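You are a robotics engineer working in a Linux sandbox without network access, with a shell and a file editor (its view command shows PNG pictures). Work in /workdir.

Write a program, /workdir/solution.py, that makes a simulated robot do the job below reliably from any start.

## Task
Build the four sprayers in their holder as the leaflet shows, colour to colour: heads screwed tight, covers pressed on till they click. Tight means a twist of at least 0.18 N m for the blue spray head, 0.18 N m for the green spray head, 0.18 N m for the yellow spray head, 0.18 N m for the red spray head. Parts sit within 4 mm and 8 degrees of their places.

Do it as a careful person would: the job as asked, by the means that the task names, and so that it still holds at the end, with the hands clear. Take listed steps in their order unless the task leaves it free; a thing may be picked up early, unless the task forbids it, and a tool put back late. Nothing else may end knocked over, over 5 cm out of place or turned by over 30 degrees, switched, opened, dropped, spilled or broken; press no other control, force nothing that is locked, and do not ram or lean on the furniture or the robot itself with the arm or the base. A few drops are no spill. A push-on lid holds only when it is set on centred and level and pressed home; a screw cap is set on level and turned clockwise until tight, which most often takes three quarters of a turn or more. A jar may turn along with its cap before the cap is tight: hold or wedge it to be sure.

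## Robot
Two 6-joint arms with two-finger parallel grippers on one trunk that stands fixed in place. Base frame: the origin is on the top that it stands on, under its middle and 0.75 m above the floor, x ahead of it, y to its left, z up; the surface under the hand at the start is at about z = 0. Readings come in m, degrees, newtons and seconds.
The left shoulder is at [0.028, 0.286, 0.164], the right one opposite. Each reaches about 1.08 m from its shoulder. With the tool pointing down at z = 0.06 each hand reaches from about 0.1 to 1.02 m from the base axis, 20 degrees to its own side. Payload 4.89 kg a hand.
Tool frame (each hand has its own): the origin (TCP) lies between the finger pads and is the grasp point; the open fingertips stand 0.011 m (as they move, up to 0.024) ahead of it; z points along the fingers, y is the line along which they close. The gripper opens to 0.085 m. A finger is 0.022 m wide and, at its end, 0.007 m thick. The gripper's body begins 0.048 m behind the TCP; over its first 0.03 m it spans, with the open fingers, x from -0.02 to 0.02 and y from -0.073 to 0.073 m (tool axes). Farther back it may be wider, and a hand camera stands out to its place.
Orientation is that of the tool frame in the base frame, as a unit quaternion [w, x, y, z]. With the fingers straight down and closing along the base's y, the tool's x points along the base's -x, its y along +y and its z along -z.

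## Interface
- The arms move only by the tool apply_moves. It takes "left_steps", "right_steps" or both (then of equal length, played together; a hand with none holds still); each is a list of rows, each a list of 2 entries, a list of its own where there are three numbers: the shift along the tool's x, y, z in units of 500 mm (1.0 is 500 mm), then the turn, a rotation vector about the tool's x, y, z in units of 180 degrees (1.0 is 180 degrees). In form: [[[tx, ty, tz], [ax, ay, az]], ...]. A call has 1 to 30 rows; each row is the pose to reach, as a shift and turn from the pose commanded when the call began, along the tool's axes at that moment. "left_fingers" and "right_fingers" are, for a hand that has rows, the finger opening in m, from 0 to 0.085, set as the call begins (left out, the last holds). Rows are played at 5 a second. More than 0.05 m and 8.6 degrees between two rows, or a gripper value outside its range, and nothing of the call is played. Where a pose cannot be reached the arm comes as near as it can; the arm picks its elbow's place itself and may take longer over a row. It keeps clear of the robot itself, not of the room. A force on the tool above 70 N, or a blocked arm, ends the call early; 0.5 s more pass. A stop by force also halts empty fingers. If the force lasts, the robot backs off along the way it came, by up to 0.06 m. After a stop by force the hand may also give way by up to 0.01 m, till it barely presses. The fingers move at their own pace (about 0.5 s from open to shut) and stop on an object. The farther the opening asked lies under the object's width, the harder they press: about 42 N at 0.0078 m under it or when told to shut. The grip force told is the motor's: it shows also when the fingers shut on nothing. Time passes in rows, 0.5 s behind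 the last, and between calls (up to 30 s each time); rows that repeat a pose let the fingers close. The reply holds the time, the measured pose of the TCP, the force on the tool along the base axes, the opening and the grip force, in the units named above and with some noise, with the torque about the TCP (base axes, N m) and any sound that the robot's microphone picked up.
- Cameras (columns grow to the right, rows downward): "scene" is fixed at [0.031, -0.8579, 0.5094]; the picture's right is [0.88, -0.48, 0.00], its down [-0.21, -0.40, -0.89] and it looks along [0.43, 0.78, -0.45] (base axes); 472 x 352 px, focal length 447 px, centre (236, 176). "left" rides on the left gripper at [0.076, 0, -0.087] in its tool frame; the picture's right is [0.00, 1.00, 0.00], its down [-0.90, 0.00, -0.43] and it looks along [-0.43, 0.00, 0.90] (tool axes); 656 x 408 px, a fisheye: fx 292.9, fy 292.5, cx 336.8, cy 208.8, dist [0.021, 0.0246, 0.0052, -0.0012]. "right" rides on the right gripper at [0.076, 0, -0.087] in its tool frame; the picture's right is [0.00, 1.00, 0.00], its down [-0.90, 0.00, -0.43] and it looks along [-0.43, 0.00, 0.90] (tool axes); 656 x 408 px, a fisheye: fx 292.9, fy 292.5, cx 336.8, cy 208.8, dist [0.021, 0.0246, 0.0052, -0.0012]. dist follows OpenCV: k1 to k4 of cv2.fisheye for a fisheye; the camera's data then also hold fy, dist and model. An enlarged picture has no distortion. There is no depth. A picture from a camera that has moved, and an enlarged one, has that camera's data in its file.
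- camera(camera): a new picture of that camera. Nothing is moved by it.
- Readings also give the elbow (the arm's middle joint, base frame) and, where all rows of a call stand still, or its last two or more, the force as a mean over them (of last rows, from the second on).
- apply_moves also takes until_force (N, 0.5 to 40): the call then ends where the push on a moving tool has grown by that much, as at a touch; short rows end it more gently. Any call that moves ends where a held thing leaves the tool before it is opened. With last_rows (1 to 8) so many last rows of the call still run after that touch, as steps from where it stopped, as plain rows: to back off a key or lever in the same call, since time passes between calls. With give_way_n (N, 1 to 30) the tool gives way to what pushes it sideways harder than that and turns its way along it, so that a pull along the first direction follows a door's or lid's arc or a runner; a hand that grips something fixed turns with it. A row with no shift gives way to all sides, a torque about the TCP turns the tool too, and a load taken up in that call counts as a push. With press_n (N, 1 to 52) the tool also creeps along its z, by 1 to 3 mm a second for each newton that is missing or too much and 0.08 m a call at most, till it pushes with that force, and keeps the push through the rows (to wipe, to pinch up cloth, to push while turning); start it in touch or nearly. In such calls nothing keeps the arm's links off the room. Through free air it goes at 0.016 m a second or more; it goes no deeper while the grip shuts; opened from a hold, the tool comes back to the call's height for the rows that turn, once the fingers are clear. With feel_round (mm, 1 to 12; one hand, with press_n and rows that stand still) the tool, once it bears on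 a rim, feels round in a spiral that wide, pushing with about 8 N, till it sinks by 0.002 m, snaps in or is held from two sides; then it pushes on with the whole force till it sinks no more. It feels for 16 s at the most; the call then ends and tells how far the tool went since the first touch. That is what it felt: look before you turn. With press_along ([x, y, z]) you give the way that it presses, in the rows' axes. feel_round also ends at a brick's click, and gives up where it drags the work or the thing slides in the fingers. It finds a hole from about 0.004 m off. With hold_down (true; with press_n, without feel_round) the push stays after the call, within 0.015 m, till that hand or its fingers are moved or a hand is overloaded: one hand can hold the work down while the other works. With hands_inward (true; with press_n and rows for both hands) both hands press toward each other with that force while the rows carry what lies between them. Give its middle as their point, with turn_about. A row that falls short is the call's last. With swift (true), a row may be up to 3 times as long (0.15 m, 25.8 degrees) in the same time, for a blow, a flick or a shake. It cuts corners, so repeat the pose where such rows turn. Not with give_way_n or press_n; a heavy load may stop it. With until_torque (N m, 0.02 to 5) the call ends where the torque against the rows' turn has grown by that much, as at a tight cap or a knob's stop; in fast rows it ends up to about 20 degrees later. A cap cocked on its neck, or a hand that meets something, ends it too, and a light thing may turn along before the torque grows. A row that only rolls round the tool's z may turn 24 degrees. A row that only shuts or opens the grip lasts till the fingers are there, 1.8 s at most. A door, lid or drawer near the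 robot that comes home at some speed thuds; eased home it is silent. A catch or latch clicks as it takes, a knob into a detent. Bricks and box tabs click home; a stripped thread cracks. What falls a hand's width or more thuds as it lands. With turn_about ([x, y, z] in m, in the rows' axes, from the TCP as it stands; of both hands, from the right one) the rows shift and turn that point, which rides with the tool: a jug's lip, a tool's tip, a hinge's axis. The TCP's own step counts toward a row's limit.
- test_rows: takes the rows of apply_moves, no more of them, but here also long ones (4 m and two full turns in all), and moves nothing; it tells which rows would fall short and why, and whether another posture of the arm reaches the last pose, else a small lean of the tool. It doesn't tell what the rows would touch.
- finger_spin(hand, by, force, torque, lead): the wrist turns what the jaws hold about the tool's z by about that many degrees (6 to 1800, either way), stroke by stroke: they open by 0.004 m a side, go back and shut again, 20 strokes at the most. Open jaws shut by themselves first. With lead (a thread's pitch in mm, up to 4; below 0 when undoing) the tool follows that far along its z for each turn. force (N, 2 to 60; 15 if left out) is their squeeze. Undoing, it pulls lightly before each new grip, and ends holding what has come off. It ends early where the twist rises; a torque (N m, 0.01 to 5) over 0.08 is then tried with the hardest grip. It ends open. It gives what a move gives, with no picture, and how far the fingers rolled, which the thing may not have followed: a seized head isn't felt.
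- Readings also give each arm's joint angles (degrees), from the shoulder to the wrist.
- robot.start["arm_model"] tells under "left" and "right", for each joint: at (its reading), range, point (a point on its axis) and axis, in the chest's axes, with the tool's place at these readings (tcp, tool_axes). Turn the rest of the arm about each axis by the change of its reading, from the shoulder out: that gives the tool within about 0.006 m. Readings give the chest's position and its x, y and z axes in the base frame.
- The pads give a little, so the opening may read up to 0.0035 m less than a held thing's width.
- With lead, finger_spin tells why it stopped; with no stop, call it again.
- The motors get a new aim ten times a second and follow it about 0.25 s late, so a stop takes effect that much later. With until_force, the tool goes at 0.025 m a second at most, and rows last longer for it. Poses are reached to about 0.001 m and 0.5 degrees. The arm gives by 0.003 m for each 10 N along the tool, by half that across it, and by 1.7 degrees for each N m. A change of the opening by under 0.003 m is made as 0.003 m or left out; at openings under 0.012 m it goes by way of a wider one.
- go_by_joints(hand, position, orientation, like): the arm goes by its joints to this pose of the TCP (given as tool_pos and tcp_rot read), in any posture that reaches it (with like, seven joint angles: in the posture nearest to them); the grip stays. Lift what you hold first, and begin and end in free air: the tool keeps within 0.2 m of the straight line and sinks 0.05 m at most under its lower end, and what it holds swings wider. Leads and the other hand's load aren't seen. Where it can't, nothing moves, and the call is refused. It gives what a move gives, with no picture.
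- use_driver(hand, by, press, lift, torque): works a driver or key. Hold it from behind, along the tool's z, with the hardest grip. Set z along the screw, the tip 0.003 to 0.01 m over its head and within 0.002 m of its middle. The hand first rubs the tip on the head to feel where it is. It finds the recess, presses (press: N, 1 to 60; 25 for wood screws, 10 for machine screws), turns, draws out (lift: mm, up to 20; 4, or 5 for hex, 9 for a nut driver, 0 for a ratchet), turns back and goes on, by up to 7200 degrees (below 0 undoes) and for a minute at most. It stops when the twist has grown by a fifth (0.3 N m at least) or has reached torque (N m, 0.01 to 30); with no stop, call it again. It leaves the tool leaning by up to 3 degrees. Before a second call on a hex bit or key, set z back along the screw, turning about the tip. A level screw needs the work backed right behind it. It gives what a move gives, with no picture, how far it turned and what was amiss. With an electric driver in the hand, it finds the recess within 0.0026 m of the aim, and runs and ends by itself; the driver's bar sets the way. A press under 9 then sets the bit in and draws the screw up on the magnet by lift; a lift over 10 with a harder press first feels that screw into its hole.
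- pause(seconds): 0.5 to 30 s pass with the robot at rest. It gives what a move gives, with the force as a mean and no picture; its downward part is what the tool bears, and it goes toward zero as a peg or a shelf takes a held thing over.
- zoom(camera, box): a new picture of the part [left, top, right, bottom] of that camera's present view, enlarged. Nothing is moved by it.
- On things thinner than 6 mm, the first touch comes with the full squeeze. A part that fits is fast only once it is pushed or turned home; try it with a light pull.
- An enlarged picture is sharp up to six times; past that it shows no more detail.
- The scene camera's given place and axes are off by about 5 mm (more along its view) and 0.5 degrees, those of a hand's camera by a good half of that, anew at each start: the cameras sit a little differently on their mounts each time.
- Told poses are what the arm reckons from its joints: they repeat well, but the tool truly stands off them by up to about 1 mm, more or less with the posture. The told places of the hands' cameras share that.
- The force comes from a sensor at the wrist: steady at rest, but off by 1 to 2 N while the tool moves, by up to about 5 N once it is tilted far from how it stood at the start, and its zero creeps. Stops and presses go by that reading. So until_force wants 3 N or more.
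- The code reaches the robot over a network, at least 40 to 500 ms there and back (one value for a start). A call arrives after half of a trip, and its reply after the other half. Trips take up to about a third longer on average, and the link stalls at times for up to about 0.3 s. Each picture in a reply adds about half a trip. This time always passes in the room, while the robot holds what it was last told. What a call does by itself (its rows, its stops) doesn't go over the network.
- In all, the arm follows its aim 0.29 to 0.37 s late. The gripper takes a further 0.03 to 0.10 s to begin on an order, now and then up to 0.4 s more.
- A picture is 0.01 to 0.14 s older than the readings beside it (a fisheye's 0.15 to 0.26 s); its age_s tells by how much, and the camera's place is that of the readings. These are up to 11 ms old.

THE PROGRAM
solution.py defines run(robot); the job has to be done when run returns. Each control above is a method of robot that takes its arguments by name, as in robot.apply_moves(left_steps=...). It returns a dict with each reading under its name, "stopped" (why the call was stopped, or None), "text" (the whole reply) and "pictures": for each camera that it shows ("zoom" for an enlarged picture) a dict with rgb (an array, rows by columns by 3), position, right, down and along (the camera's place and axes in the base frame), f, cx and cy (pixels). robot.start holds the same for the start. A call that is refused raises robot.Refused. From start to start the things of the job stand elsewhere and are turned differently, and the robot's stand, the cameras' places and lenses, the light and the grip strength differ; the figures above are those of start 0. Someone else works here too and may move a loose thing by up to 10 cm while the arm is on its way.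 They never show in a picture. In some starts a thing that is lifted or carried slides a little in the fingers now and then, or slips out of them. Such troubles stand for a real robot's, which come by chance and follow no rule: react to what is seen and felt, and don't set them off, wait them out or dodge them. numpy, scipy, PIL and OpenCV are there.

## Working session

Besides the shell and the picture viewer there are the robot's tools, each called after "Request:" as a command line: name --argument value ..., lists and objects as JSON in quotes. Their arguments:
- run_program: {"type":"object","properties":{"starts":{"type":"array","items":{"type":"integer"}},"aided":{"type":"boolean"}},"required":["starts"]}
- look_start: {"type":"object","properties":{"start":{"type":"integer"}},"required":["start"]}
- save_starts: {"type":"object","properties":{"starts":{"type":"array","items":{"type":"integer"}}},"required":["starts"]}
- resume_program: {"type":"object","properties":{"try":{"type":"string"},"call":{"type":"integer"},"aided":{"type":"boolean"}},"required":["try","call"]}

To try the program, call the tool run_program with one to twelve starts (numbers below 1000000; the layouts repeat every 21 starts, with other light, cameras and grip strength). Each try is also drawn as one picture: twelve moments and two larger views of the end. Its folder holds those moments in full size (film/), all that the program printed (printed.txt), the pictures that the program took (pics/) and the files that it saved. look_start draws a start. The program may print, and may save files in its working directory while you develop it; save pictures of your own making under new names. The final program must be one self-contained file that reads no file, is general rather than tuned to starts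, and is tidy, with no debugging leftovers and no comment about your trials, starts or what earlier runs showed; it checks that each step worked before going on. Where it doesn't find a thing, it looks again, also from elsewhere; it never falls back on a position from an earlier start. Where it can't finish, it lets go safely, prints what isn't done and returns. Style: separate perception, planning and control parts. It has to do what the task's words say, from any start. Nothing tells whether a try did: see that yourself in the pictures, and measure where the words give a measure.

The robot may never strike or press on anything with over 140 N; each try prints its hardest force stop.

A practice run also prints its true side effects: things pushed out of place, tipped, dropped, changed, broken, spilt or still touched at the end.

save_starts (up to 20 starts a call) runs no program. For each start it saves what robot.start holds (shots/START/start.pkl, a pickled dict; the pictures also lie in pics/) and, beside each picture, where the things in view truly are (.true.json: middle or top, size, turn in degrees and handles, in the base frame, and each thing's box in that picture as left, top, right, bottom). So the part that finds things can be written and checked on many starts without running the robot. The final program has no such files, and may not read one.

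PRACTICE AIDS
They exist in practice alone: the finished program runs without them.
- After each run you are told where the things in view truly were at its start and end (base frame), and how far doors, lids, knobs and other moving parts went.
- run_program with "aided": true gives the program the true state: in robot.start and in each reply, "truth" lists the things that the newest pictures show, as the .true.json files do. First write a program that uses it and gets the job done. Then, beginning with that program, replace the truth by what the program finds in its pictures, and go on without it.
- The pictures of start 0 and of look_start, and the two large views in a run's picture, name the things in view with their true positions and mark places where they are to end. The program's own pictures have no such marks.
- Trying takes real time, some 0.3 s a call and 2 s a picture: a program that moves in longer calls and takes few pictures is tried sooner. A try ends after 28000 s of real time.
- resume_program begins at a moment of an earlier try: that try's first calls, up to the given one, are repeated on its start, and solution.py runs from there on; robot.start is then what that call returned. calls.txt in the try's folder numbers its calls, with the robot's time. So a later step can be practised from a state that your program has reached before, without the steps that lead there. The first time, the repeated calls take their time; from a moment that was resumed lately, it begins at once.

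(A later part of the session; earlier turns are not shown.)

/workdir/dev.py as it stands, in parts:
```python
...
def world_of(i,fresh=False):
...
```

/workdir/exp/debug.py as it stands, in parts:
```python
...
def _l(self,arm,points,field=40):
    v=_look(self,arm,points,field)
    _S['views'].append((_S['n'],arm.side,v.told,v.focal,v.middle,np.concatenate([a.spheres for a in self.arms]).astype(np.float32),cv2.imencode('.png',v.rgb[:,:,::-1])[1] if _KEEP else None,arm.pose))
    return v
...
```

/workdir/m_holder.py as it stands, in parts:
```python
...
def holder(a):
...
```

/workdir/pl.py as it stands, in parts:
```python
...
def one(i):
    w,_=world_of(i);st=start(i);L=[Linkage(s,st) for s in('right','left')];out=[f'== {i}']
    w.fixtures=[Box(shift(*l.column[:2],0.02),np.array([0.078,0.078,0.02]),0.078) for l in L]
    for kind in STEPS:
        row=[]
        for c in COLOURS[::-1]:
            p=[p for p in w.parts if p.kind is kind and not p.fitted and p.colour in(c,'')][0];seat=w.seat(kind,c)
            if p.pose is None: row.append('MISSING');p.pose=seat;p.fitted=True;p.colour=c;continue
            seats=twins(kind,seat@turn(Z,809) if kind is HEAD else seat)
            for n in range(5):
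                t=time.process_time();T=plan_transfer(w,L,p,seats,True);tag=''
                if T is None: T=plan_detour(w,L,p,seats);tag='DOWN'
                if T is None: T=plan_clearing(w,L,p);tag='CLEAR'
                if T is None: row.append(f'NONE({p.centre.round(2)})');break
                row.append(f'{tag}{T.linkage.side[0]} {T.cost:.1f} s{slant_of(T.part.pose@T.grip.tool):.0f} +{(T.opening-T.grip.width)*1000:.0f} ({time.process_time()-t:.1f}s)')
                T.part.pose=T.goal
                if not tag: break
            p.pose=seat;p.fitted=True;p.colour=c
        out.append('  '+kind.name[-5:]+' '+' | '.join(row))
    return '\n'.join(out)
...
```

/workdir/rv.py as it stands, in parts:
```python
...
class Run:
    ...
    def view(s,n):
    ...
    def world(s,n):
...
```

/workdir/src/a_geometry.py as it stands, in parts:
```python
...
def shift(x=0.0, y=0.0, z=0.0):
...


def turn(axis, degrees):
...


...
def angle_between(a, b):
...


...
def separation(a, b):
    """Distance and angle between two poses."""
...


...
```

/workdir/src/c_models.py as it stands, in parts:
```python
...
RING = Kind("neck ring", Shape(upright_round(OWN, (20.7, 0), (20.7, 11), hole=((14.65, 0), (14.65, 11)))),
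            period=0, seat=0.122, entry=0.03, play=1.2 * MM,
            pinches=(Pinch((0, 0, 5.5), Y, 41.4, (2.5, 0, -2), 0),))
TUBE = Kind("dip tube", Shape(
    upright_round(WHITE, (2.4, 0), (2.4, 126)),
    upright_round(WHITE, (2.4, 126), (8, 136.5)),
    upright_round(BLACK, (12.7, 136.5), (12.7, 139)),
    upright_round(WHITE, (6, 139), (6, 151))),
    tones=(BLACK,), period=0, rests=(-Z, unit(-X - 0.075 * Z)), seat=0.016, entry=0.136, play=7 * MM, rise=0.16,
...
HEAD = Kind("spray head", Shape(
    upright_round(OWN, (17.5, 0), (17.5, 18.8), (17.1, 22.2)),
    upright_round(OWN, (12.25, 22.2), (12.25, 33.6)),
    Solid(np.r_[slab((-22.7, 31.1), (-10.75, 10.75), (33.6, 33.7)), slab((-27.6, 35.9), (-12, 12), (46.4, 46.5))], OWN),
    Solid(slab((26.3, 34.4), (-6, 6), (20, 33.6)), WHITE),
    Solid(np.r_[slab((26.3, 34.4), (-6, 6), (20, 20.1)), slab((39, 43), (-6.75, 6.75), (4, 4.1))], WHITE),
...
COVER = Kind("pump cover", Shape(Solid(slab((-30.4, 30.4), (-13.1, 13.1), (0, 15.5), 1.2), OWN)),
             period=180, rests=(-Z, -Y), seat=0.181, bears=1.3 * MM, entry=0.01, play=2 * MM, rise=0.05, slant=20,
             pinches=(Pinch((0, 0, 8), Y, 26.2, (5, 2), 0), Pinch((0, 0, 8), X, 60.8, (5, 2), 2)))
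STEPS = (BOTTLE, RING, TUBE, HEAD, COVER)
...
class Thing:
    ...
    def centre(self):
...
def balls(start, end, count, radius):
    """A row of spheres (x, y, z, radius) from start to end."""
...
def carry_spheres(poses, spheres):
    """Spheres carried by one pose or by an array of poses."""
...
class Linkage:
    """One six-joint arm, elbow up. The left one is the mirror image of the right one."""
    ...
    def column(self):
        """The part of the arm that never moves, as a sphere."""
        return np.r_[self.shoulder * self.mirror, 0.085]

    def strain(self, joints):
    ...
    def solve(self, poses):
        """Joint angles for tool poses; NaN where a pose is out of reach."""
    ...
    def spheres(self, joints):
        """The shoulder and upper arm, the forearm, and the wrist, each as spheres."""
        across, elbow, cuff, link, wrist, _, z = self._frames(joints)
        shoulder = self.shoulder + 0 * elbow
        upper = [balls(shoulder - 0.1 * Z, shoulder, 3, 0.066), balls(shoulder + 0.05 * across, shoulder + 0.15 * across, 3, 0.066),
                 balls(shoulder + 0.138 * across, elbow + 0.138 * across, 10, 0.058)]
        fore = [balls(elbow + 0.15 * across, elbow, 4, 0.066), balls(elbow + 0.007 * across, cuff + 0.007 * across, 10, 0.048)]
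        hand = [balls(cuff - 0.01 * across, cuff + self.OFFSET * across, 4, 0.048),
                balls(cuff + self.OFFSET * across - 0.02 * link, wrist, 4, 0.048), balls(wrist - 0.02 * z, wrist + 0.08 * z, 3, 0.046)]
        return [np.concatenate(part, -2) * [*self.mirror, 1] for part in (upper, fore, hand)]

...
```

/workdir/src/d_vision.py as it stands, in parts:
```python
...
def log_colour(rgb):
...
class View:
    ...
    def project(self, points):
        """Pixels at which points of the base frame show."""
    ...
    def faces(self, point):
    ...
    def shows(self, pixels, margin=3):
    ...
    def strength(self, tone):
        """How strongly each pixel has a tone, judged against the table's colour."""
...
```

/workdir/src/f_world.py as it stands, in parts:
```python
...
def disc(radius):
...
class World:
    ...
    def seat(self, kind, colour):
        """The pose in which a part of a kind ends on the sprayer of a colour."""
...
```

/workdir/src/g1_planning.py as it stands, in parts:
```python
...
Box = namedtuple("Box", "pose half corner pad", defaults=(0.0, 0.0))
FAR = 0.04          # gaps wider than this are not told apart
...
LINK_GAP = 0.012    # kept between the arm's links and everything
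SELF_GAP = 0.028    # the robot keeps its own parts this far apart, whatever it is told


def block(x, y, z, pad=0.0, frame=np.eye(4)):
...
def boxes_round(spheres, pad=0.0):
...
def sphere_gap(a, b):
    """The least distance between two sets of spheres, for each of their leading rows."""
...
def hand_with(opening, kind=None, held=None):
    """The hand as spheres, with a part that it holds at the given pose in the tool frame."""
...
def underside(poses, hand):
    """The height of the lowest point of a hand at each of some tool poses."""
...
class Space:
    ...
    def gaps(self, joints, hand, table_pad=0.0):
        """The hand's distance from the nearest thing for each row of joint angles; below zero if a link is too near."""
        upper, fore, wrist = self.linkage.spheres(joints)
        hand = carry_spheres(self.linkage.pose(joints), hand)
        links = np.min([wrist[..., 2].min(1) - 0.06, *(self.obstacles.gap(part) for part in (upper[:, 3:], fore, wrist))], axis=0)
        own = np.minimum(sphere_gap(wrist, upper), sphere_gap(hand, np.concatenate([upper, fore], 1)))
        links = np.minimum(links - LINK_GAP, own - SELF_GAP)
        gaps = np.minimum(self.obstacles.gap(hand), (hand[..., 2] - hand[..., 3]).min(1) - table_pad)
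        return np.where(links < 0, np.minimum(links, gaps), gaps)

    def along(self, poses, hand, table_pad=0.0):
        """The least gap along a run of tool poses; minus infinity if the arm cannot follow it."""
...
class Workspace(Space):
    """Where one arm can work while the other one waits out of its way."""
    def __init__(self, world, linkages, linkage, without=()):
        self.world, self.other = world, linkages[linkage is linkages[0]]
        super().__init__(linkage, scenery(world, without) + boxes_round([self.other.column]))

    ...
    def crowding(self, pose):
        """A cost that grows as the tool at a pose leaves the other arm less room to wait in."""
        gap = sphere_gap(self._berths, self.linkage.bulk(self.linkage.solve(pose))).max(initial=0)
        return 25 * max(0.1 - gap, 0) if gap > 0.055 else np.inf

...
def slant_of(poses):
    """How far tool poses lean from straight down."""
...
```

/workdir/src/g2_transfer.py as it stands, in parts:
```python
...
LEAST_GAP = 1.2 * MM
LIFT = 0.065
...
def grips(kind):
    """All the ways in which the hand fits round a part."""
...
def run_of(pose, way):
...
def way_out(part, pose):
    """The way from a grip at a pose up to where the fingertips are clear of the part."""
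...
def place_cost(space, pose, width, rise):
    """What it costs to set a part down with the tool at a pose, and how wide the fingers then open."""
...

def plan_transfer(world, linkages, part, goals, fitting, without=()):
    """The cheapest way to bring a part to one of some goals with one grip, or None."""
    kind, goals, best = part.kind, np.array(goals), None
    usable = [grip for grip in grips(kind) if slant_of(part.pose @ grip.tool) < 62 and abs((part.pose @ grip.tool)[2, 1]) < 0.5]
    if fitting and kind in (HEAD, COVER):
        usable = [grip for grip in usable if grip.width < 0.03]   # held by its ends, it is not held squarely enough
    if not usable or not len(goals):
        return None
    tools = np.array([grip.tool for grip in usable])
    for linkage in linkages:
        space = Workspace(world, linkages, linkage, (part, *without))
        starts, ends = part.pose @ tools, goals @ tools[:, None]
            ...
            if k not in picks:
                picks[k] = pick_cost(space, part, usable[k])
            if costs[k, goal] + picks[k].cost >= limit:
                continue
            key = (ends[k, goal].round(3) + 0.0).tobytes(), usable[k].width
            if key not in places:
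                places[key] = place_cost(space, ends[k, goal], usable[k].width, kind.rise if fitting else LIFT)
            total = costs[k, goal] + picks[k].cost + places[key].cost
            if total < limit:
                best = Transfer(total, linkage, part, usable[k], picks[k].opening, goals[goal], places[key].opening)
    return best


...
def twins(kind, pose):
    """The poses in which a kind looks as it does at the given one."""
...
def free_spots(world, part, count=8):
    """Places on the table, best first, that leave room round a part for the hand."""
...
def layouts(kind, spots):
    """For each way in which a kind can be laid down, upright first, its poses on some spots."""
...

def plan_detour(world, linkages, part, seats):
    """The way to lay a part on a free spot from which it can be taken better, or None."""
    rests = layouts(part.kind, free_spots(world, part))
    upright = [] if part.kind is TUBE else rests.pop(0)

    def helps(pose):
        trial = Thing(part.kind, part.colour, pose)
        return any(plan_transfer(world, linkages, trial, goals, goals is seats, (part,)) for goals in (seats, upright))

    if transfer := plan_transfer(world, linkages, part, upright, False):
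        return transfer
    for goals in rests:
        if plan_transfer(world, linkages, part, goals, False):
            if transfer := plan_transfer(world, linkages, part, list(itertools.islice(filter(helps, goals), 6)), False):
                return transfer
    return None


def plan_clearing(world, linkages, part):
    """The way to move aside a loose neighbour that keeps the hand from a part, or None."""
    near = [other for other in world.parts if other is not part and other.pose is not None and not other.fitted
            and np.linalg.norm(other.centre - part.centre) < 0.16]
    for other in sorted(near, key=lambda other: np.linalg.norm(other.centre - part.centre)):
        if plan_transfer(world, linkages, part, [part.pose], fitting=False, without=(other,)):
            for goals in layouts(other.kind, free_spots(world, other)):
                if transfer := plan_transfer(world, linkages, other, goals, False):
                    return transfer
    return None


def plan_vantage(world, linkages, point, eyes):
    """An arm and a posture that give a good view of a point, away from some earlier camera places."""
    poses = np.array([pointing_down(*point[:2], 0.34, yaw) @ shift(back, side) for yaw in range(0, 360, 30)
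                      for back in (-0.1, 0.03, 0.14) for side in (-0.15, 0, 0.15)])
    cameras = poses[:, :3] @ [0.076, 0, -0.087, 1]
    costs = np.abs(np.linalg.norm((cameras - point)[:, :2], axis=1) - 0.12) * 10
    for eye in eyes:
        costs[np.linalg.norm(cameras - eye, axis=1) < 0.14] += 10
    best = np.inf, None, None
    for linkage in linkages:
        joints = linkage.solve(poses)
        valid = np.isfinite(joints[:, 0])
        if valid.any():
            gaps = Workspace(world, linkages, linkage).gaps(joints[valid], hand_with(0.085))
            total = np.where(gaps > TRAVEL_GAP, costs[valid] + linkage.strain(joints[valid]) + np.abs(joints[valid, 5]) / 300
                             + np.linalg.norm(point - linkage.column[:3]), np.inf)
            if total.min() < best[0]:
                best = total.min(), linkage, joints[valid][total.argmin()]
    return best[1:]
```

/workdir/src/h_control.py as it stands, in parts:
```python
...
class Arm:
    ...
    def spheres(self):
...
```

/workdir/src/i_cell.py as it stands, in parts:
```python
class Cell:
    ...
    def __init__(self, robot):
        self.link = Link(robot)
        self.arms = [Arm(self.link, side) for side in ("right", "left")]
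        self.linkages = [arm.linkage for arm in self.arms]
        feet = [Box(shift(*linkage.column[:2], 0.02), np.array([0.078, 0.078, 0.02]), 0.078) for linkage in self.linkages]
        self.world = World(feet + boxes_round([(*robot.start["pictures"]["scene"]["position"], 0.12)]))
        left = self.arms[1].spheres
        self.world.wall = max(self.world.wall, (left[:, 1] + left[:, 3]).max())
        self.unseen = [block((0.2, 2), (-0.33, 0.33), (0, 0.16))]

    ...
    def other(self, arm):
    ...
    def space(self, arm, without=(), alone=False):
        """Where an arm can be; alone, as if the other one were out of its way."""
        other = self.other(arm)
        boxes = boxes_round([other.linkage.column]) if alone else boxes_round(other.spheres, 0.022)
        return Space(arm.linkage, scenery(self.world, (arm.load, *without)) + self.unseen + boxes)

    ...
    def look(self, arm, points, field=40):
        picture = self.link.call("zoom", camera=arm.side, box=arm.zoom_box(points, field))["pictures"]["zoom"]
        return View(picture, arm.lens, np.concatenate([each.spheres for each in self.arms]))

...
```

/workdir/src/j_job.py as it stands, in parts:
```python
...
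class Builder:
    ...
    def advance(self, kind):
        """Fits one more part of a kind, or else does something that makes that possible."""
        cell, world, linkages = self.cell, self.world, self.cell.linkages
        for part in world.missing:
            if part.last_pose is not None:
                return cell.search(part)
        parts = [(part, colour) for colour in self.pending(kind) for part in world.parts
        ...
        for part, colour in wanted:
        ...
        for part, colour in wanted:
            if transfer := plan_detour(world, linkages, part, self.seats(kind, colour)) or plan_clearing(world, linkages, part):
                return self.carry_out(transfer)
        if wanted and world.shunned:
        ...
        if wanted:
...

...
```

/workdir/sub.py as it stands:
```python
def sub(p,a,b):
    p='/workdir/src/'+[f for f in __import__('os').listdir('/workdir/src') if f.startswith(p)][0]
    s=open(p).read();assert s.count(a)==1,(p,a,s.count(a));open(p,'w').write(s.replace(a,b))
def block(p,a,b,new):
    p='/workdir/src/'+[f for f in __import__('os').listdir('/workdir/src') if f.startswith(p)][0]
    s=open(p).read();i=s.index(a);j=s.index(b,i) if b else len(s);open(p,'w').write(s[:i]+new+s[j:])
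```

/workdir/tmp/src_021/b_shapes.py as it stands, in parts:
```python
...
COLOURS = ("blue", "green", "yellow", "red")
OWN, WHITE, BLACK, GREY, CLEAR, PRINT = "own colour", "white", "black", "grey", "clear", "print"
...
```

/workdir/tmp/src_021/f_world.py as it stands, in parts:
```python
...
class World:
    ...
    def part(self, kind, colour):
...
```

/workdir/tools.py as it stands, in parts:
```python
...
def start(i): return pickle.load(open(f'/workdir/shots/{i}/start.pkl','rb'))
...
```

```bash
cd /workdir; time OMP_NUM_THREADS=1 python pl.py | grep -E "==|head|cover|DOWN|CLEAR|NONE" | sed 's/ ([0-9.]*s)//g'
```

```text
== 0
   head r 0.4 s0 +20 | l 0.8 s0 +20 | r 0.7 s0 +20 | r 0.7 s0 +20
  cover l 2.2 s10 +20 | l 0.8 s0 +20 | DOWNr 2.8 s0 +20 | r 0.5 s0 +20 | DOWNl 5.8 s20 +20 | l 0.5 s0 +20
== 1
   head r 0.7 s0 +20 | l 0.2 s0 +20 | r 0.3 s0 +20 | r 1.2 s0 +20
  cover l 0.7 s0 +20 | r 0.6 s0 +20 | DOWNl 5.4 s20 +20 | l 0.6 s0 +20 | r 2.2 s10 +20
== 2
   head DOWNl 1.4 s10 +20 | DOWNl 1.4 s10 +20 | DOWNl 1.4 s10 +20 | DOWNl 1.4 s10 +20 | DOWNl 1.4 s10 +20 | r 0.7 s0 +20 | r 0.7 s0 +20 | r 0.8 s0 +20
  cover DOWNl 3.5 s10 +20 | l 0.5 s0 +20 | r 2.3 s0 +13 | r 2.0 s10 +20 | r 0.8 s0 +20
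== 3
   head DOWNr 2.5 s10 +20 | r 0.7 s0 +20 | r 0.8 s0 +20 | DOWNr 5.0 s30 +20 | r 0.8 s0 +20 | r 0.6 s0 +20
  cover l 6.5 s20 +13 | l 0.5 s0 +20 | DOWNr 4.8 s30 +20 | r 0.8 s0 +20 | r 0.6 s0 +20
== 4
   head r 0.8 s0 +20 | l 0.3 s0 +20 | DOWNr 10.7 s0 +7 | DOWNr 13.3 s40 +7 | r 1.0 s0 +20 | l 0.3 s0 +20
  cover l 2.0 s10 +20 | l 0.6 s0 +20 | r 2.8 s10 +20 | r 0.7 s0 +20
== 7
   head l 2.8 s0 +20 | l 0.6 s0 +20 | r 1.3 s18 +20 | r 0.5 s0 +20
  cover NONE([0.11 0.3  0.01]) | DOWNr 7.9 s30 +20 | r 0.6 s0 +20 | r 0.8 s0 +20 | DOWNr 6.2 s10 +20 | r 0.8 s0 +20
== 8
   head r 0.6 s0 +20 | l 2.9 s16 +20 | DOWNr 16.3 s30 +7 | DOWNl 11.9 s50 +7 | l 0.8 s0 +20 | l 0.8 s0 +20
  cover r 0.6 s0 +20 | r 0.8 s0 +20 | l 0.8 s0 +20 | r 0.6 s0 +20
== 9
   head r 0.9 s0 +20 | r 0.3 s0 +20 | r 0.5 s0 +20 | r 1.3 s0 +20
  cover l 3.2 s10 +20 | DOWNr 7.8 s30 +20 | r 1.2 s0 +20 | r 0.4 s0 +20 | r 0.5 s0 +20
== 13
   head r 0.8 s0 +20 | l 0.8 s0 +20 | r 0.8 s0 +20 | l 0.9 s0 +20
  cover r 0.7 s0 +20 | r 1.8 s0 +20 | r 1.5 s0 +20 | DOWNr 6.3 s0 +20 | r 0.8 s0 +20
== 14
   ring l 3.0 s10 +20 | NONE([ 0.16 -0.38  0.01]) | l 4.0 s10 +20 | l 0.7 s0 +20
   head r 1.2 s0 +20 | r 0.8 s0 +20 | r 2.9 s0 +20 | r 1.6 s0 +20
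  cover l 0.7 s0 +20 | l 0.6 s1 +20 | r 0.9 s0 +20 | r 0.6 s0 +20
== 19
   head r 2.5 s13 +20 | l 0.8 s6 +20 | r 1.4 s0 +20 | l 4.3 s4 +20
  cover r 0.8 s0 +20 | r 3.6 s10 +20 | l 0.5 s0 +20 | DOWNl 7.8 s20 +20 | l 0.6 s0 +20
real	0m40.821s
user	1m19.151s
sys	0m0.487s
```

```bash
cd /workdir; cat > t.py <<'E'
from rv import *
import dev
from tools import start
for i,kind,c in ((2,HEAD,'red'),(7,COVER,'red'),(14,RING,'yellow'),(8,HEAD,'green'),(4,HEAD,'green')):
  for sg in 0.012,0.018,0.022,0.025,0.028:
    dev.SELF_GAP=sg
    w,_=world_of(i);st=start(i);L=[Linkage(s,st) for s in('right','left')]
    w.fixtures=[Box(shift(*l.column[:2],0.02),np.array([0.078,0.078,0.02]),0.078) for l in L]
    done=False
    for k in STEPS:
        for cc in COLOURS[::-1]:
            p=[p for p in w.parts if p.kind is k and not p.fitted and p.colour in(cc,'')][0];seat=w.seat(k,cc)
            if (k,cc)==(kind,c): done=True;break
            p.pose=seat;p.fitted=True;p.colour=cc
        if done: break
    seats=twins(kind,seat@turn(Z,809) if kind is HEAD else seat)
    T=plan_transfer(w,L,p,seats,True);tag='fit'
    if T is None: T=plan_detour(w,L,p,seats);tag='down'
    if T is None: print(i,sg,'none');continue
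    out=[]
    for pose in p.pose,T.goal:
        j=T.linkage.solve(pose@T.grip.tool);u,f,wr=T.linkage.spheres(j);h=carry_spheres(T.linkage.pose(j),hand_with(T.opening))
        out.append('j%s wr-up %.0f hand-up %.0f hand-fore %.0f'%(j.round(),sphere_gap(wr,u)*1000,sphere_gap(h,u)*1000,sphere_gap(h,f)*1000))
    print(i,sg,tag,T.linkage.side,'%.1f'%T.cost,p.centre.round(2),*out)
E
OMP_NUM_THREADS=1 python t.py
```

```text
2 0.012 down left 1.4 [0.49 0.37 0.03] j[ -8.   9. 126. 128.  97. 135.] wr-up 193 hand-up 307 hand-fore 90 j[ -6.  17. 114. 124.  96. 144.] wr-up 232 hand-up 362 hand-fore 91
2 0.018 down left 1.4 [0.49 0.37 0.03] j[ -8.   9. 126. 128.  97. 135.] wr-up 193 hand-up 307 hand-fore 90 j[ -6.  17. 114. 124.  96. 144.] wr-up 232 hand-up 362 hand-fore 91
2 0.022 down left 1.4 [0.49 0.37 0.03] j[ -8.   9. 126. 128.  97. 135.] wr-up 193 hand-up 307 hand-fore 90 j[ -6.  17. 114. 124.  96. 144.] wr-up 232 hand-up 362 hand-fore 91
2 0.025 down left 1.4 [0.49 0.37 0.03] j[ -8.   9. 126. 128.  97. 135.] wr-up 193 hand-up 307 hand-fore 90 j[ -6.  17. 114. 124.  96. 144.] wr-up 232 hand-up 362 hand-fore 91
2 0.028 down left 1.4 [0.49 0.37 0.03] j[ -8.   9. 126. 128.  97. 135.] wr-up 193 hand-up 307 hand-fore 90 j[ -6.  17. 114. 124.  96. 144.] wr-up 232 hand-up 362 hand-fore 91
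7 0.012 none
7 0.018 none
7 0.022 none
7 0.025 none
7 0.028 none
14 0.012 none
14 0.018 none
14 0.022 none
14 0.025 none
14 0.028 none
8 0.012 down right 16.3 [0.18 0.33 0.02] j[  62.   48.   74.  115.   61. -104.] wr-up 268 hand-up 421 hand-fore 126 j[ 58.   4. 144. 134. 116. 121.] wr-up 105 hand-up 162 hand-fore 64
8 0.018 down right 16.3 [0.18 0.33 0.02] j[  62.   48.   74.  115.   61. -104.] wr-up 268 hand-up 421 hand-fore 126 j[ 58.   4. 144. 134. 116. 121.] wr-up 105 hand-up 162 hand-fore 64
8 0.022 down right 16.3 [0.18 0.33 0.02] j[  62.   48.   74.  115.   61. -104.] wr-up 268 hand-up 421 hand-fore 126 j[ 58.   4. 144. 134. 116. 121.] wr-up 105 hand-up 162 hand-fore 64
8 0.025 down right 16.3 [0.18 0.33 0.02] j[  62.   48.   74.  115.   61. -104.] wr-up 268 hand-up 421 hand-fore 126 j[ 58.   4. 144. 134. 116. 121.] wr-up 105 hand-up 162 hand-fore 64
8 0.028 down right 16.3 [0.18 0.33 0.02] j[  62.   48.   74.  115.   61. -104.] wr-up 268 hand-up 421 hand-fore 126 j[ 58.   4. 144. 134. 116. 121.] wr-up 105 hand-up 162 hand-fore 64
4 0.012 down right 10.7 [0.19 0.28 0.02] j[  70.   41.   85.  125.   90. -118.] wr-up 270 hand-up 429 hand-fore 98 j[ 66.  27. 110. 136.  90. -84.] wr-up 246 hand-up 403 hand-fore 98
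4 0.018 down right 10.7 [0.19 0.28 0.02] j[  70.   41.   85.  125.   90. -118.] wr-up 270 hand-up 429 hand-fore 98 j[ 66.  27. 110. 136.  90. -84.] wr-up 246 hand-up 403 hand-fore 98
4 0.022 down right 10.7 [0.19 0.28 0.02] j[  70.   41.   85.  125.   90. -118.] wr-up 270 hand-up 429 hand-fore 98 j[ 66.  27. 110. 136.  90. -84.] wr-up 246 hand-up 403 hand-fore 98
4 0.025 down right 10.7 [0.19 0.28 0.02] j[  70.   41.   85.  125.   90. -118.] wr-up 270 hand-up 429 hand-fore 98 j[ 66.  27. 110. 136.  90. -84.] wr-up 246 hand-up 403 hand-fore 98
4 0.028 down right 10.7 [0.19 0.28 0.02] j[  70.   41.   85.  125.   90. -118.] wr-up 270 hand-up 429 hand-fore 98 j[ 66.  27. 110. 136.  90. -84.] wr-up 246 hand-up 403 hand-fore 98
```

```bash
cd /workdir; grep -n -A14 "def world_of" dev.py; cat > dbg.py <<'E'
from rv import *
import dev,collections
from tools import start
def setup(i,kind,c):
    w,_=world_of(i);st=start(i);L=[Linkage(s,st) for s in('right','left')]
    w.fixtures=[Box(shift(*l.column[:2],0.02),np.array([0.078,0.078,0.02]),0.078) for l in L]
    for k in STEPS:
        for cc in COLOURS[::-1]:
            p=[p for p in w.parts if p.kind is k and not p.fitted and p.colour in(cc,'')][0];seat=w.seat(k,cc)
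            if (k,cc)==(kind,c): return w,L,p,twins(kind,seat@turn(Z,809) if kind is HEAD else seat)
            p.pose=seat;p.fitted=True;p.colour=cc
def why(w,L,p,goals=None):
    for l in L:
        sp=Workspace(w,L,l,(p,));C=collections.Counter();best=[]
        for g in grips(p.kind):
            pose=p.pose@g.tool
            if slant_of(pose)>62 or abs(pose[2,1])>0.5: continue
            if not np.isfinite(l.solve(pose)[0]): C['ik']+=1;continue
            a=sp.along(run_of(pose,way_out(p,pose)),hand_with(min(g.width+0.007,0.085)),-FAR);b=sp.along(run_of(pose,LIFT*Z),hand_with(g.width),-FAR);cr=sp.crowding(pose)
            k='table' if underside(pose,hand_with(g.width))<0.0015 else 'ikrun' if np.isinf(a) or np.isinf(b) else 'coming' if a<LEAST_GAP else 'leaving' if b<LEAST_GAP else 'crowd' if np.isinf(cr) else 'ok%.0f'%(g.width*1000)
            C[k]+=1;best.append((round(min(a,b)*1000,1),k,round(slant_of(pose))))
        print(' pick',l.side,dict(C),sorted(best)[-3:])
        if goals is not None:
            C=collections.Counter()
            for g in grips(p.kind):
                for goal in goals:
                    e=goal@g.tool
                    if slant_of(e)>p.kind.slant+2 or g.width>0.05: continue
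                    C['ik' if not np.isfinite(l.solve(e)[0]) else 'crowd' if np.isinf(sp.crowding(e)) else 'gap' if np.isinf(place_cost(sp,e,g.width,p.kind.rise).cost) else 'ok']+=1
            print(' place',l.side,dict(C))
if __name__=='__main__':
  for a in ((2,HEAD,'red'),(7,COVER,'red'),(14,RING,'yellow')):
    w,L,p,s=setup(*a);print(a[0],p,p.centre,'tilt',angle_between(p.pose[:3,2],Z),'wall',w.wall,'holder',w.holder.pose[:2,3],[l.column for l in L]);why(w,L,p,s)
E
OMP_NUM_THREADS=1 python dbg.py
```

```text
33:def world_of(i,fresh=False):
34-    f=f'/workdir/tmp/world{i}.pkl'
35-    w=World()
36-    if not fresh and os.path.exists(f):
37-        d=pickle.load(open(f,'rb'));w.wall=d['wall']
38-        for t,p in zip((w.holder,w.rack,w.stand,w.leaflet,*w.parts),d['poses']): t.pose=p
39-        return w,None
40-    views,w.holder=survey(i);w.find_leaflet(views);w.find_wall(views);w.detect(views,[w.stand,w.rack,*w.parts])
41-    pickle.dump(dict(wall=w.wall,poses=[t.pose for t in (w.holder,w.rack,w.stand,w.leaflet,*w.parts)]),open(f,'wb'))
42-    return w,views
43-def tilt(p): return angle_between(p[:3,2],Z)
44-def compare(w,tr):
45-    out=[]
46-    for t in w.parts:
47-        if t.pose is None: out.append(f'{t}: MISSING');continue
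2 red spray head [0.4922 0.3686 0.0287] tilt 0.0009487069599924085 wall 0.5447424368557418 holder [ 0.3446 -0.0703] [array([ 0.0599, -0.42  ,  0.164 ,  0.085 ]), array([0.0599, 0.42  , 0.164 , 0.085 ])]
 pick right {'ik': 77, 'ikrun': 10, 'ok24': 8, 'coming': 25, 'ok78': 10} [(np.float64(40.0), 'ok78', 10), (np.float64(40.0), 'ok78', 10), (np.float64(40.0), 'ok78', 20)]
 place right {'ok': 4}
 pick left {'ik': 8, 'coming': 72, 'ok24': 20, 'ok78': 30} [(np.float64(40.0), 'ok78', 10), (np.float64(40.0), 'ok78', 20), (np.float64(40.0), 'ok78', 20)]
 place left {'ok': 4}
7 red pump cover [0.1069 0.2969 0.0078] tilt 0.0005562687484021444 wall 0.59467776650157 holder [ 0.2959 -0.0203] [array([ 0.0599, -0.4201,  0.1642,  0.085 ]), array([0.0599, 0.4199, 0.1642, 0.085 ])]
 pick right {'table': 56, 'crowd': 6, 'leaving': 4, 'coming': 30, 'ik': 8} [(np.float64(17.8), 'crowd', 30), (np.float64(18.2), 'table', 30), (np.float64(19.1), 'crowd', 30)]
 place right {'ok': 40}
 pick left {'table': 16, 'ik': 86, 'coming': 1, 'leaving': 1} [(np.float64(15.1), 'table', 60), (np.float64(26.3), 'table', 40), (np.float64(26.4), 'table', 40)]
 place left {'ok': 40}
14 yellow neck ring [ 0.1647 -0.3764  0.0055] tilt 0.00041649367732874234 wall 0.545850373351366 holder [ 0.345  -0.0691] [array([ 0.0603, -0.4199,  0.164 ,  0.085 ]), array([0.0603, 0.4201, 0.164 , 0.085 ])]
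 pick right {'ik': 796, 'table': 140} [(np.float64(14.9), 'table', 40), (np.float64(15.1), 'table', 50), (np.float64(16.5), 'table', 50)]
 place right {'gap': 11424, 'ik': 3024, 'ok': 8016}
 pick left {'table': 381, 'coming': 323, 'ik': 221, 'crowd': 10, 'leaving': 1} [(np.float64(6.8), 'crowd', 20), (np.float64(7.0), 'crowd', 20), (np.float64(7.5), 'crowd', 20)]
 place left {'gap': 13152, 'ik': 1296, 'ok': 8016}
```

```bash
cd /workdir; cat > t.py <<'E'
from sub import *
sub('c_','''        """The part of the arm that never moves, as a sphere."""
        return np.r_[self.shoulder * self.mirror, 0.085]
''','''        """The part of the arm that stays where it is, as spheres."""
        return balls(self.shoulder * self.mirror - 0.1 * Z, self.shoulder * self.mirror, 5, 0.066)
''')
sub('c_','''        """The shoulder and upper arm, the forearm, and the wrist, each as spheres."""''','''        """The upper arm, the forearm and the wrist, each as spheres."""''')
sub('c_','''        upper = [balls(shoulder - 0.1 * Z, shoulder, 3, 0.066), balls(shoulder + 0.05 * across, shoulder + 0.15 * across, 3, 0.066),
''','''        upper = [balls(shoulder + 0.05 * across, shoulder + 0.15 * across, 3, 0.066),
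''')
sub('g1','''for part in (upper[:, 3:], fore, wrist))], axis=0)
        own = np.minimum(sphere_gap(wrist, upper), sphere_gap(hand, np.concatenate([upper, fore], 1)))
''','''for part in (upper, fore, wrist))], axis=0)
        own = np.min([sphere_gap(wrist, upper), sphere_gap(hand, np.concatenate([upper, fore], 1)),
                      sphere_gap(np.concatenate([wrist, hand], 1), self.linkage.column)], axis=0)
''')
sub('g1','SELF_GAP = 0.028    # the robot keeps its own parts this far apart, whatever it is told\n','SELF_GAP = 0.028    # the robot keeps its own parts this far apart, whatever it is told\nARM_PAD = 0.022     # the other arm is taken to be this much thicker, for the same reason\n')
sub('g1','boxes_round([self.other.column]))','boxes_round(self.other.column, ARM_PAD))')
sub('g1','if gap > 0.055 else np.inf','if gap > ARM_PAD + 0.02 else np.inf')
sub('g2','linkage.column[:3]','linkage.column[-1, :3]')
sub('i_','shift(*linkage.column[:2], 0.02)','shift(*linkage.column[0, :2], 0.02)')
sub('i_','''        boxes = boxes_round([other.linkage.column]) if alone else boxes_round(other.spheres, 0.022)
''','''        boxes = boxes_round([*other.linkage.column, *([] if alone else other.spheres)], ARM_PAD)
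''')
sub('i_','np.concatenate([each.spheres for each in self.arms])','np.concatenate([[*each.linkage.column, *each.spheres] for each in self.arms])')
block('g2','def plan_detour','def plan_clearing','''def plan_detour(world, linkages, part, seats):
    """The way to lay a part on a free spot from which it can be fitted, or at least be stood up; or None."""
    rests = layouts(part.kind, free_spots(world, part))
    upright = [] if part.kind is TUBE else rests[0]

    def leads_on(pose, goals):
        return plan_transfer(world, linkages, Thing(part.kind, part.colour, pose), goals, goals is seats, (part,))

    for goals in rests:
        for _ in range(12):
            transfer = plan_transfer(world, linkages, part, goals, False)
            if transfer is None:
                break
            if leads_on(transfer.goal, seats) or (transfer.goal[2, 2] < 0.9 and leads_on(transfer.goal, upright)):
                return transfer
            goals = [goal for goal in goals if not np.less(separation(goal, transfer.goal), (0.01, 50)).all()]
    return None


''')
E
python t.py; sed -i 's/l.column\[:2\]/l.column[0,:2]/' pl.py lo.py dbg.py; sed -i 's/np.concatenate(\[a.spheres for a in self.arms\])/np.concatenate([[*a.linkage.column,*a.spheres] for a in self.arms])/' exp/debug.py; time OMP_NUM_THREADS=1 python pl.py | grep -E "==|DOWN|CLEAR|NONE"
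```

```text
== 0
  cover l 2.2 s10 +20 (0.2s) | l 0.8 s0 +20 (0.0s) | DOWNr 2.5 s0 +20 (0.2s) | r 0.5 s0 +20 (0.0s) | DOWNl 5.8 s20 +20 (0.5s) | l 1.0 s0 +20 (0.0s)
== 1
  cover l 0.7 s0 +20 (0.1s) | r 0.6 s0 +20 (0.0s) | DOWNl 5.4 s20 +20 (0.4s) | l 0.6 s0 +20 (0.0s) | r 2.2 s10 +20 (0.1s)
== 2
   head DOWNl 1.4 s10 +20 (0.2s) | l 0.7 s0 +20 (0.0s) | r 0.7 s0 +20 (0.0s) | r 0.7 s0 +20 (0.0s) | r 0.8 s0 +20 (0.0s)
  cover DOWNr 3.4 s10 +20 (0.3s) | r 1.1 s0 +20 (0.0s) | r 2.3 s0 +13 (0.2s) | r 2.0 s10 +20 (0.0s) | r 0.8 s0 +20 (0.0s)
== 3
   head DOWNr 1.4 s10 +20 (0.1s) | r 0.7 s0 +20 (0.0s) | r 0.8 s0 +20 (0.0s) | DOWNr 2.3 s10 +20 (0.2s) | r 0.8 s0 +20 (0.0s) | r 0.6 s0 +20 (0.0s)
  cover l 6.5 s20 +13 (0.1s) | l 0.5 s0 +20 (0.1s) | DOWNr 4.8 s30 +20 (0.4s) | r 0.8 s0 +20 (0.0s) | r 0.6 s0 +20 (0.0s)
== 4
   head r 0.8 s0 +20 (0.0s) | l 0.3 s0 +20 (0.0s) | DOWNr 10.0 s0 +7 (0.8s) | DOWNr 13.3 s40 +7 (0.1s) | r 0.6 s0 +20 (0.0s) | l 0.3 s0 +20 (0.0s)
== 7
  cover DOWNr 7.7 s30 +13 (0.4s) | l 0.6 s0 +20 (0.1s) | DOWNr 5.9 s20 +20 (0.2s) | r 0.6 s0 +20 (0.0s) | r 0.8 s0 +20 (0.0s) | DOWNr 6.2 s10 +20 (0.5s) | r 0.8 s0 +20 (0.0s)
== 8
   head r 0.6 s0 +20 (0.0s) | l 2.9 s16 +20 (0.0s) | CLEARr 0.0 s0 +20 (3.4s) | CLEARr 0.0 s0 +20 (3.4s) | CLEARr 0.0 s0 +20 (3.4s) | CLEARr 0.0 s0 +20 (3.4s) | CLEARr 0.0 s0 +20 (3.4s) | l 0.8 s0 +20 (0.0s)
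== 9
  cover l 3.2 s10 +20 (0.1s) | DOWNr 6.3 s20 +20 (0.3s) | r 0.8 s0 +20 (0.0s) | r 0.4 s0 +20 (0.0s) | r 0.5 s0 +20 (0.0s)
== 13
  cover r 0.7 s0 +20 (0.0s) | r 0.9 s0 +20 (0.0s) | r 1.0 s0 +20 (0.0s) | DOWNr 5.2 s0 +20 (0.4s) | r 0.8 s0 +20 (0.0s)
== 14
== 19
  cover r 0.8 s0 +20 (0.0s) | r 1.3 s0 +20 (0.0s) | l 0.5 s0 +20 (0.0s) | DOWNl 7.8 s20 +20 (0.1s) | l 0.6 s0 +20 (0.0s)
real	0m42.505s
user	1m19.936s
sys	0m0.586s
```

```bash
cd /workdir; cat > t.py <<'E'
from sub import *
sub('g2','''def plan_transfer(world, linkages, part, goals, fitting, without=()):
    """The cheapest way to bring a part to one of some goals with one grip, or None."""
    kind, goals, best = part.kind, np.array(goals), None
''','''def plan_transfer(world, linkages, part, goals, fitting, without=(), useful=lambda goal: True):
    """The cheapest way to bring a part to one of some goals that is useful, with one grip, or None."""
    kind, goals, best = part.kind, np.array(goals), None
    worthwhile = lru_cache(maxsize=None)(lambda index: useful(goals[index]))
''')
sub('g2','''            if total < limit:
''','''            if total < limit and worthwhile(goal):
''')
block('g2','def plan_detour','def plan_vantage','''def plan_detour(world, linkages, part, seats, without=()):
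    """The way to lay a part on a free spot from which it can be fitted, or at least be stood up; or None."""
    rests = layouts(part.kind, free_spots(world, part))
    upright = [] if part.kind is TUBE else rests[0]

    def leads_on(pose):
        trial = Thing(part.kind, part.colour, pose)
        return any(plan_transfer(world, linkages, trial, goals, goals is seats, (part, *without))
                   for goals in ((seats, upright) if pose[2, 2] < 0.9 else (seats,)))

    return next(filter(None, (plan_transfer(world, linkages, part, goals, False, without, leads_on) for goals in rests)), None)


def plan_clearing(world, linkages, part, seats):
    """The way to move aside a loose neighbour that keeps the hand from a part, or None."""
    def distance(other):
        return np.linalg.norm(other.centre - part.centre)

    near = sorted((other for other in world.loose if other is not part and distance(other) < 0.16), key=distance)
    for gone in [[other] for other in near] + [near] * (len(near) > 1):
        if plan_transfer(world, linkages, part, seats, True, gone) or plan_detour(world, linkages, part, seats, gone):
            for other in gone:
                spots = [spot for spot in free_spots(world, other, 12) if np.linalg.norm(spot - part.centre[:2]) > 0.18]
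                for goals in layouts(other.kind, spots):
                    if transfer := plan_transfer(world, linkages, other, goals, False):
                        return transfer
    return None


''')
sub('j_','''            if transfer := plan_detour(world, linkages, part, self.seats(kind, colour)) or plan_clearing(world, linkages, part):
''','''            seats = self.seats(kind, colour)
            if transfer := plan_detour(world, linkages, part, seats) or plan_clearing(world, linkages, part, seats):
''')
E
python t.py; sed -i 's/plan_clearing(w,L,p)/plan_clearing(w,L,p,seats)/' pl.py; time OMP_NUM_THREADS=1 python pl.py 2 4 8 7| grep -E "==|DOWN|CLEAR|NONE"
```

```text
== 2
   head DOWNl 1.4 s10 +20 (0.2s) | l 0.7 s0 +20 (0.0s) | r 0.7 s0 +20 (0.0s) | r 0.7 s0 +20 (0.0s) | r 0.8 s0 +20 (0.0s)
  cover DOWNr 3.4 s10 +20 (0.3s) | r 1.1 s0 +20 (0.0s) | r 2.3 s0 +13 (0.2s) | r 2.0 s10 +20 (0.0s) | r 0.8 s0 +20 (0.0s)
== 4
   head r 0.8 s0 +20 (0.1s) | l 0.3 s0 +20 (0.0s) | DOWNr 10.0 s0 +7 (0.7s) | DOWNr 13.3 s40 +7 (0.1s) | r 0.6 s0 +20 (0.0s) | l 0.3 s0 +20 (0.0s)
== 8
   head r 0.6 s0 +20 (0.0s) | l 2.9 s16 +20 (0.0s) | DOWNr 13.9 s20 +7 (1.7s) | DOWNr 13.3 s50 +7 (0.1s) | r 1.4 s0 +20 (0.0s) | l 0.8 s0 +20 (0.0s)
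== 7
  cover DOWNr 7.7 s30 +13 (0.4s) | l 0.6 s0 +20 (0.1s) | DOWNr 5.9 s20 +20 (0.2s) | r 0.6 s0 +20 (0.0s) | r 0.8 s0 +20 (0.0s) | DOWNr 6.2 s10 +20 (0.5s) | r 0.8 s0 +20 (0.0s)
real	0m15.933s
user	0m26.760s
sys	0m0.237s
```

```bash
cd /workdir; cat > t.py <<'E'
from rv import *
r=Run('033_start6');ns=[n for n in r.meta if 222<=n<=262];P0=np.array([0.078,-0.242,0.006]);tiles=[]
for n in ns:
    v=r.view(n);p=v.project(P0)
    if not (v.faces(P0) and v.shows(p,20)): continue
    rel=log_colour(cv2.GaussianBlur(v.rgb,(0,0),0.8))-v.lens.table
    neu=rel[...,2]-rel[...,0]
    d=np.linalg.norm(P0-v.pose[:3,3]);w=4.8e-3*v.focal[0]/d
    print(n,v.rgb.shape,round(d,2),round(w,1))
    ridge=cv2.morphologyEx(cv2.GaussianBlur(neu,(0,0),w/4),cv2.MORPH_TOPHAT,disc(max(w*1.2,3)))
    dark=cv2.morphologyEx(v.strength(BLACK),cv2.MORPH_TOPHAT,disc(max(w*1.2,3)))
    g=lambda a:np.repeat(np.clip(a*255,0,255).astype(np.uint8)[...,None],3,2)
    c=lambda im:cv2.getRectSubPix(np.ascontiguousarray(im),(300,300),tuple(map(float,p)))
    tiles.append(np.hstack([c(v.rgb),c(g(neu*2+0.3)),c(g(ridge*5)),c(g(dark))]))
cv2.imwrite('m.png',np.vstack(tiles[:4])[:,:,::-1])
E
OMP_NUM_THREADS=1 python t.py
```

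```text
228 (656, 656, 3) 0.46 4.0
234 (656, 656, 3) 0.62 3.1
239 (656, 656, 3) 0.52 3.6
242 (656, 656, 3) 0.57 3.3
255 (656, 656, 3) 0.78 2.4
259 (656, 656, 3) 0.63 3.0
```

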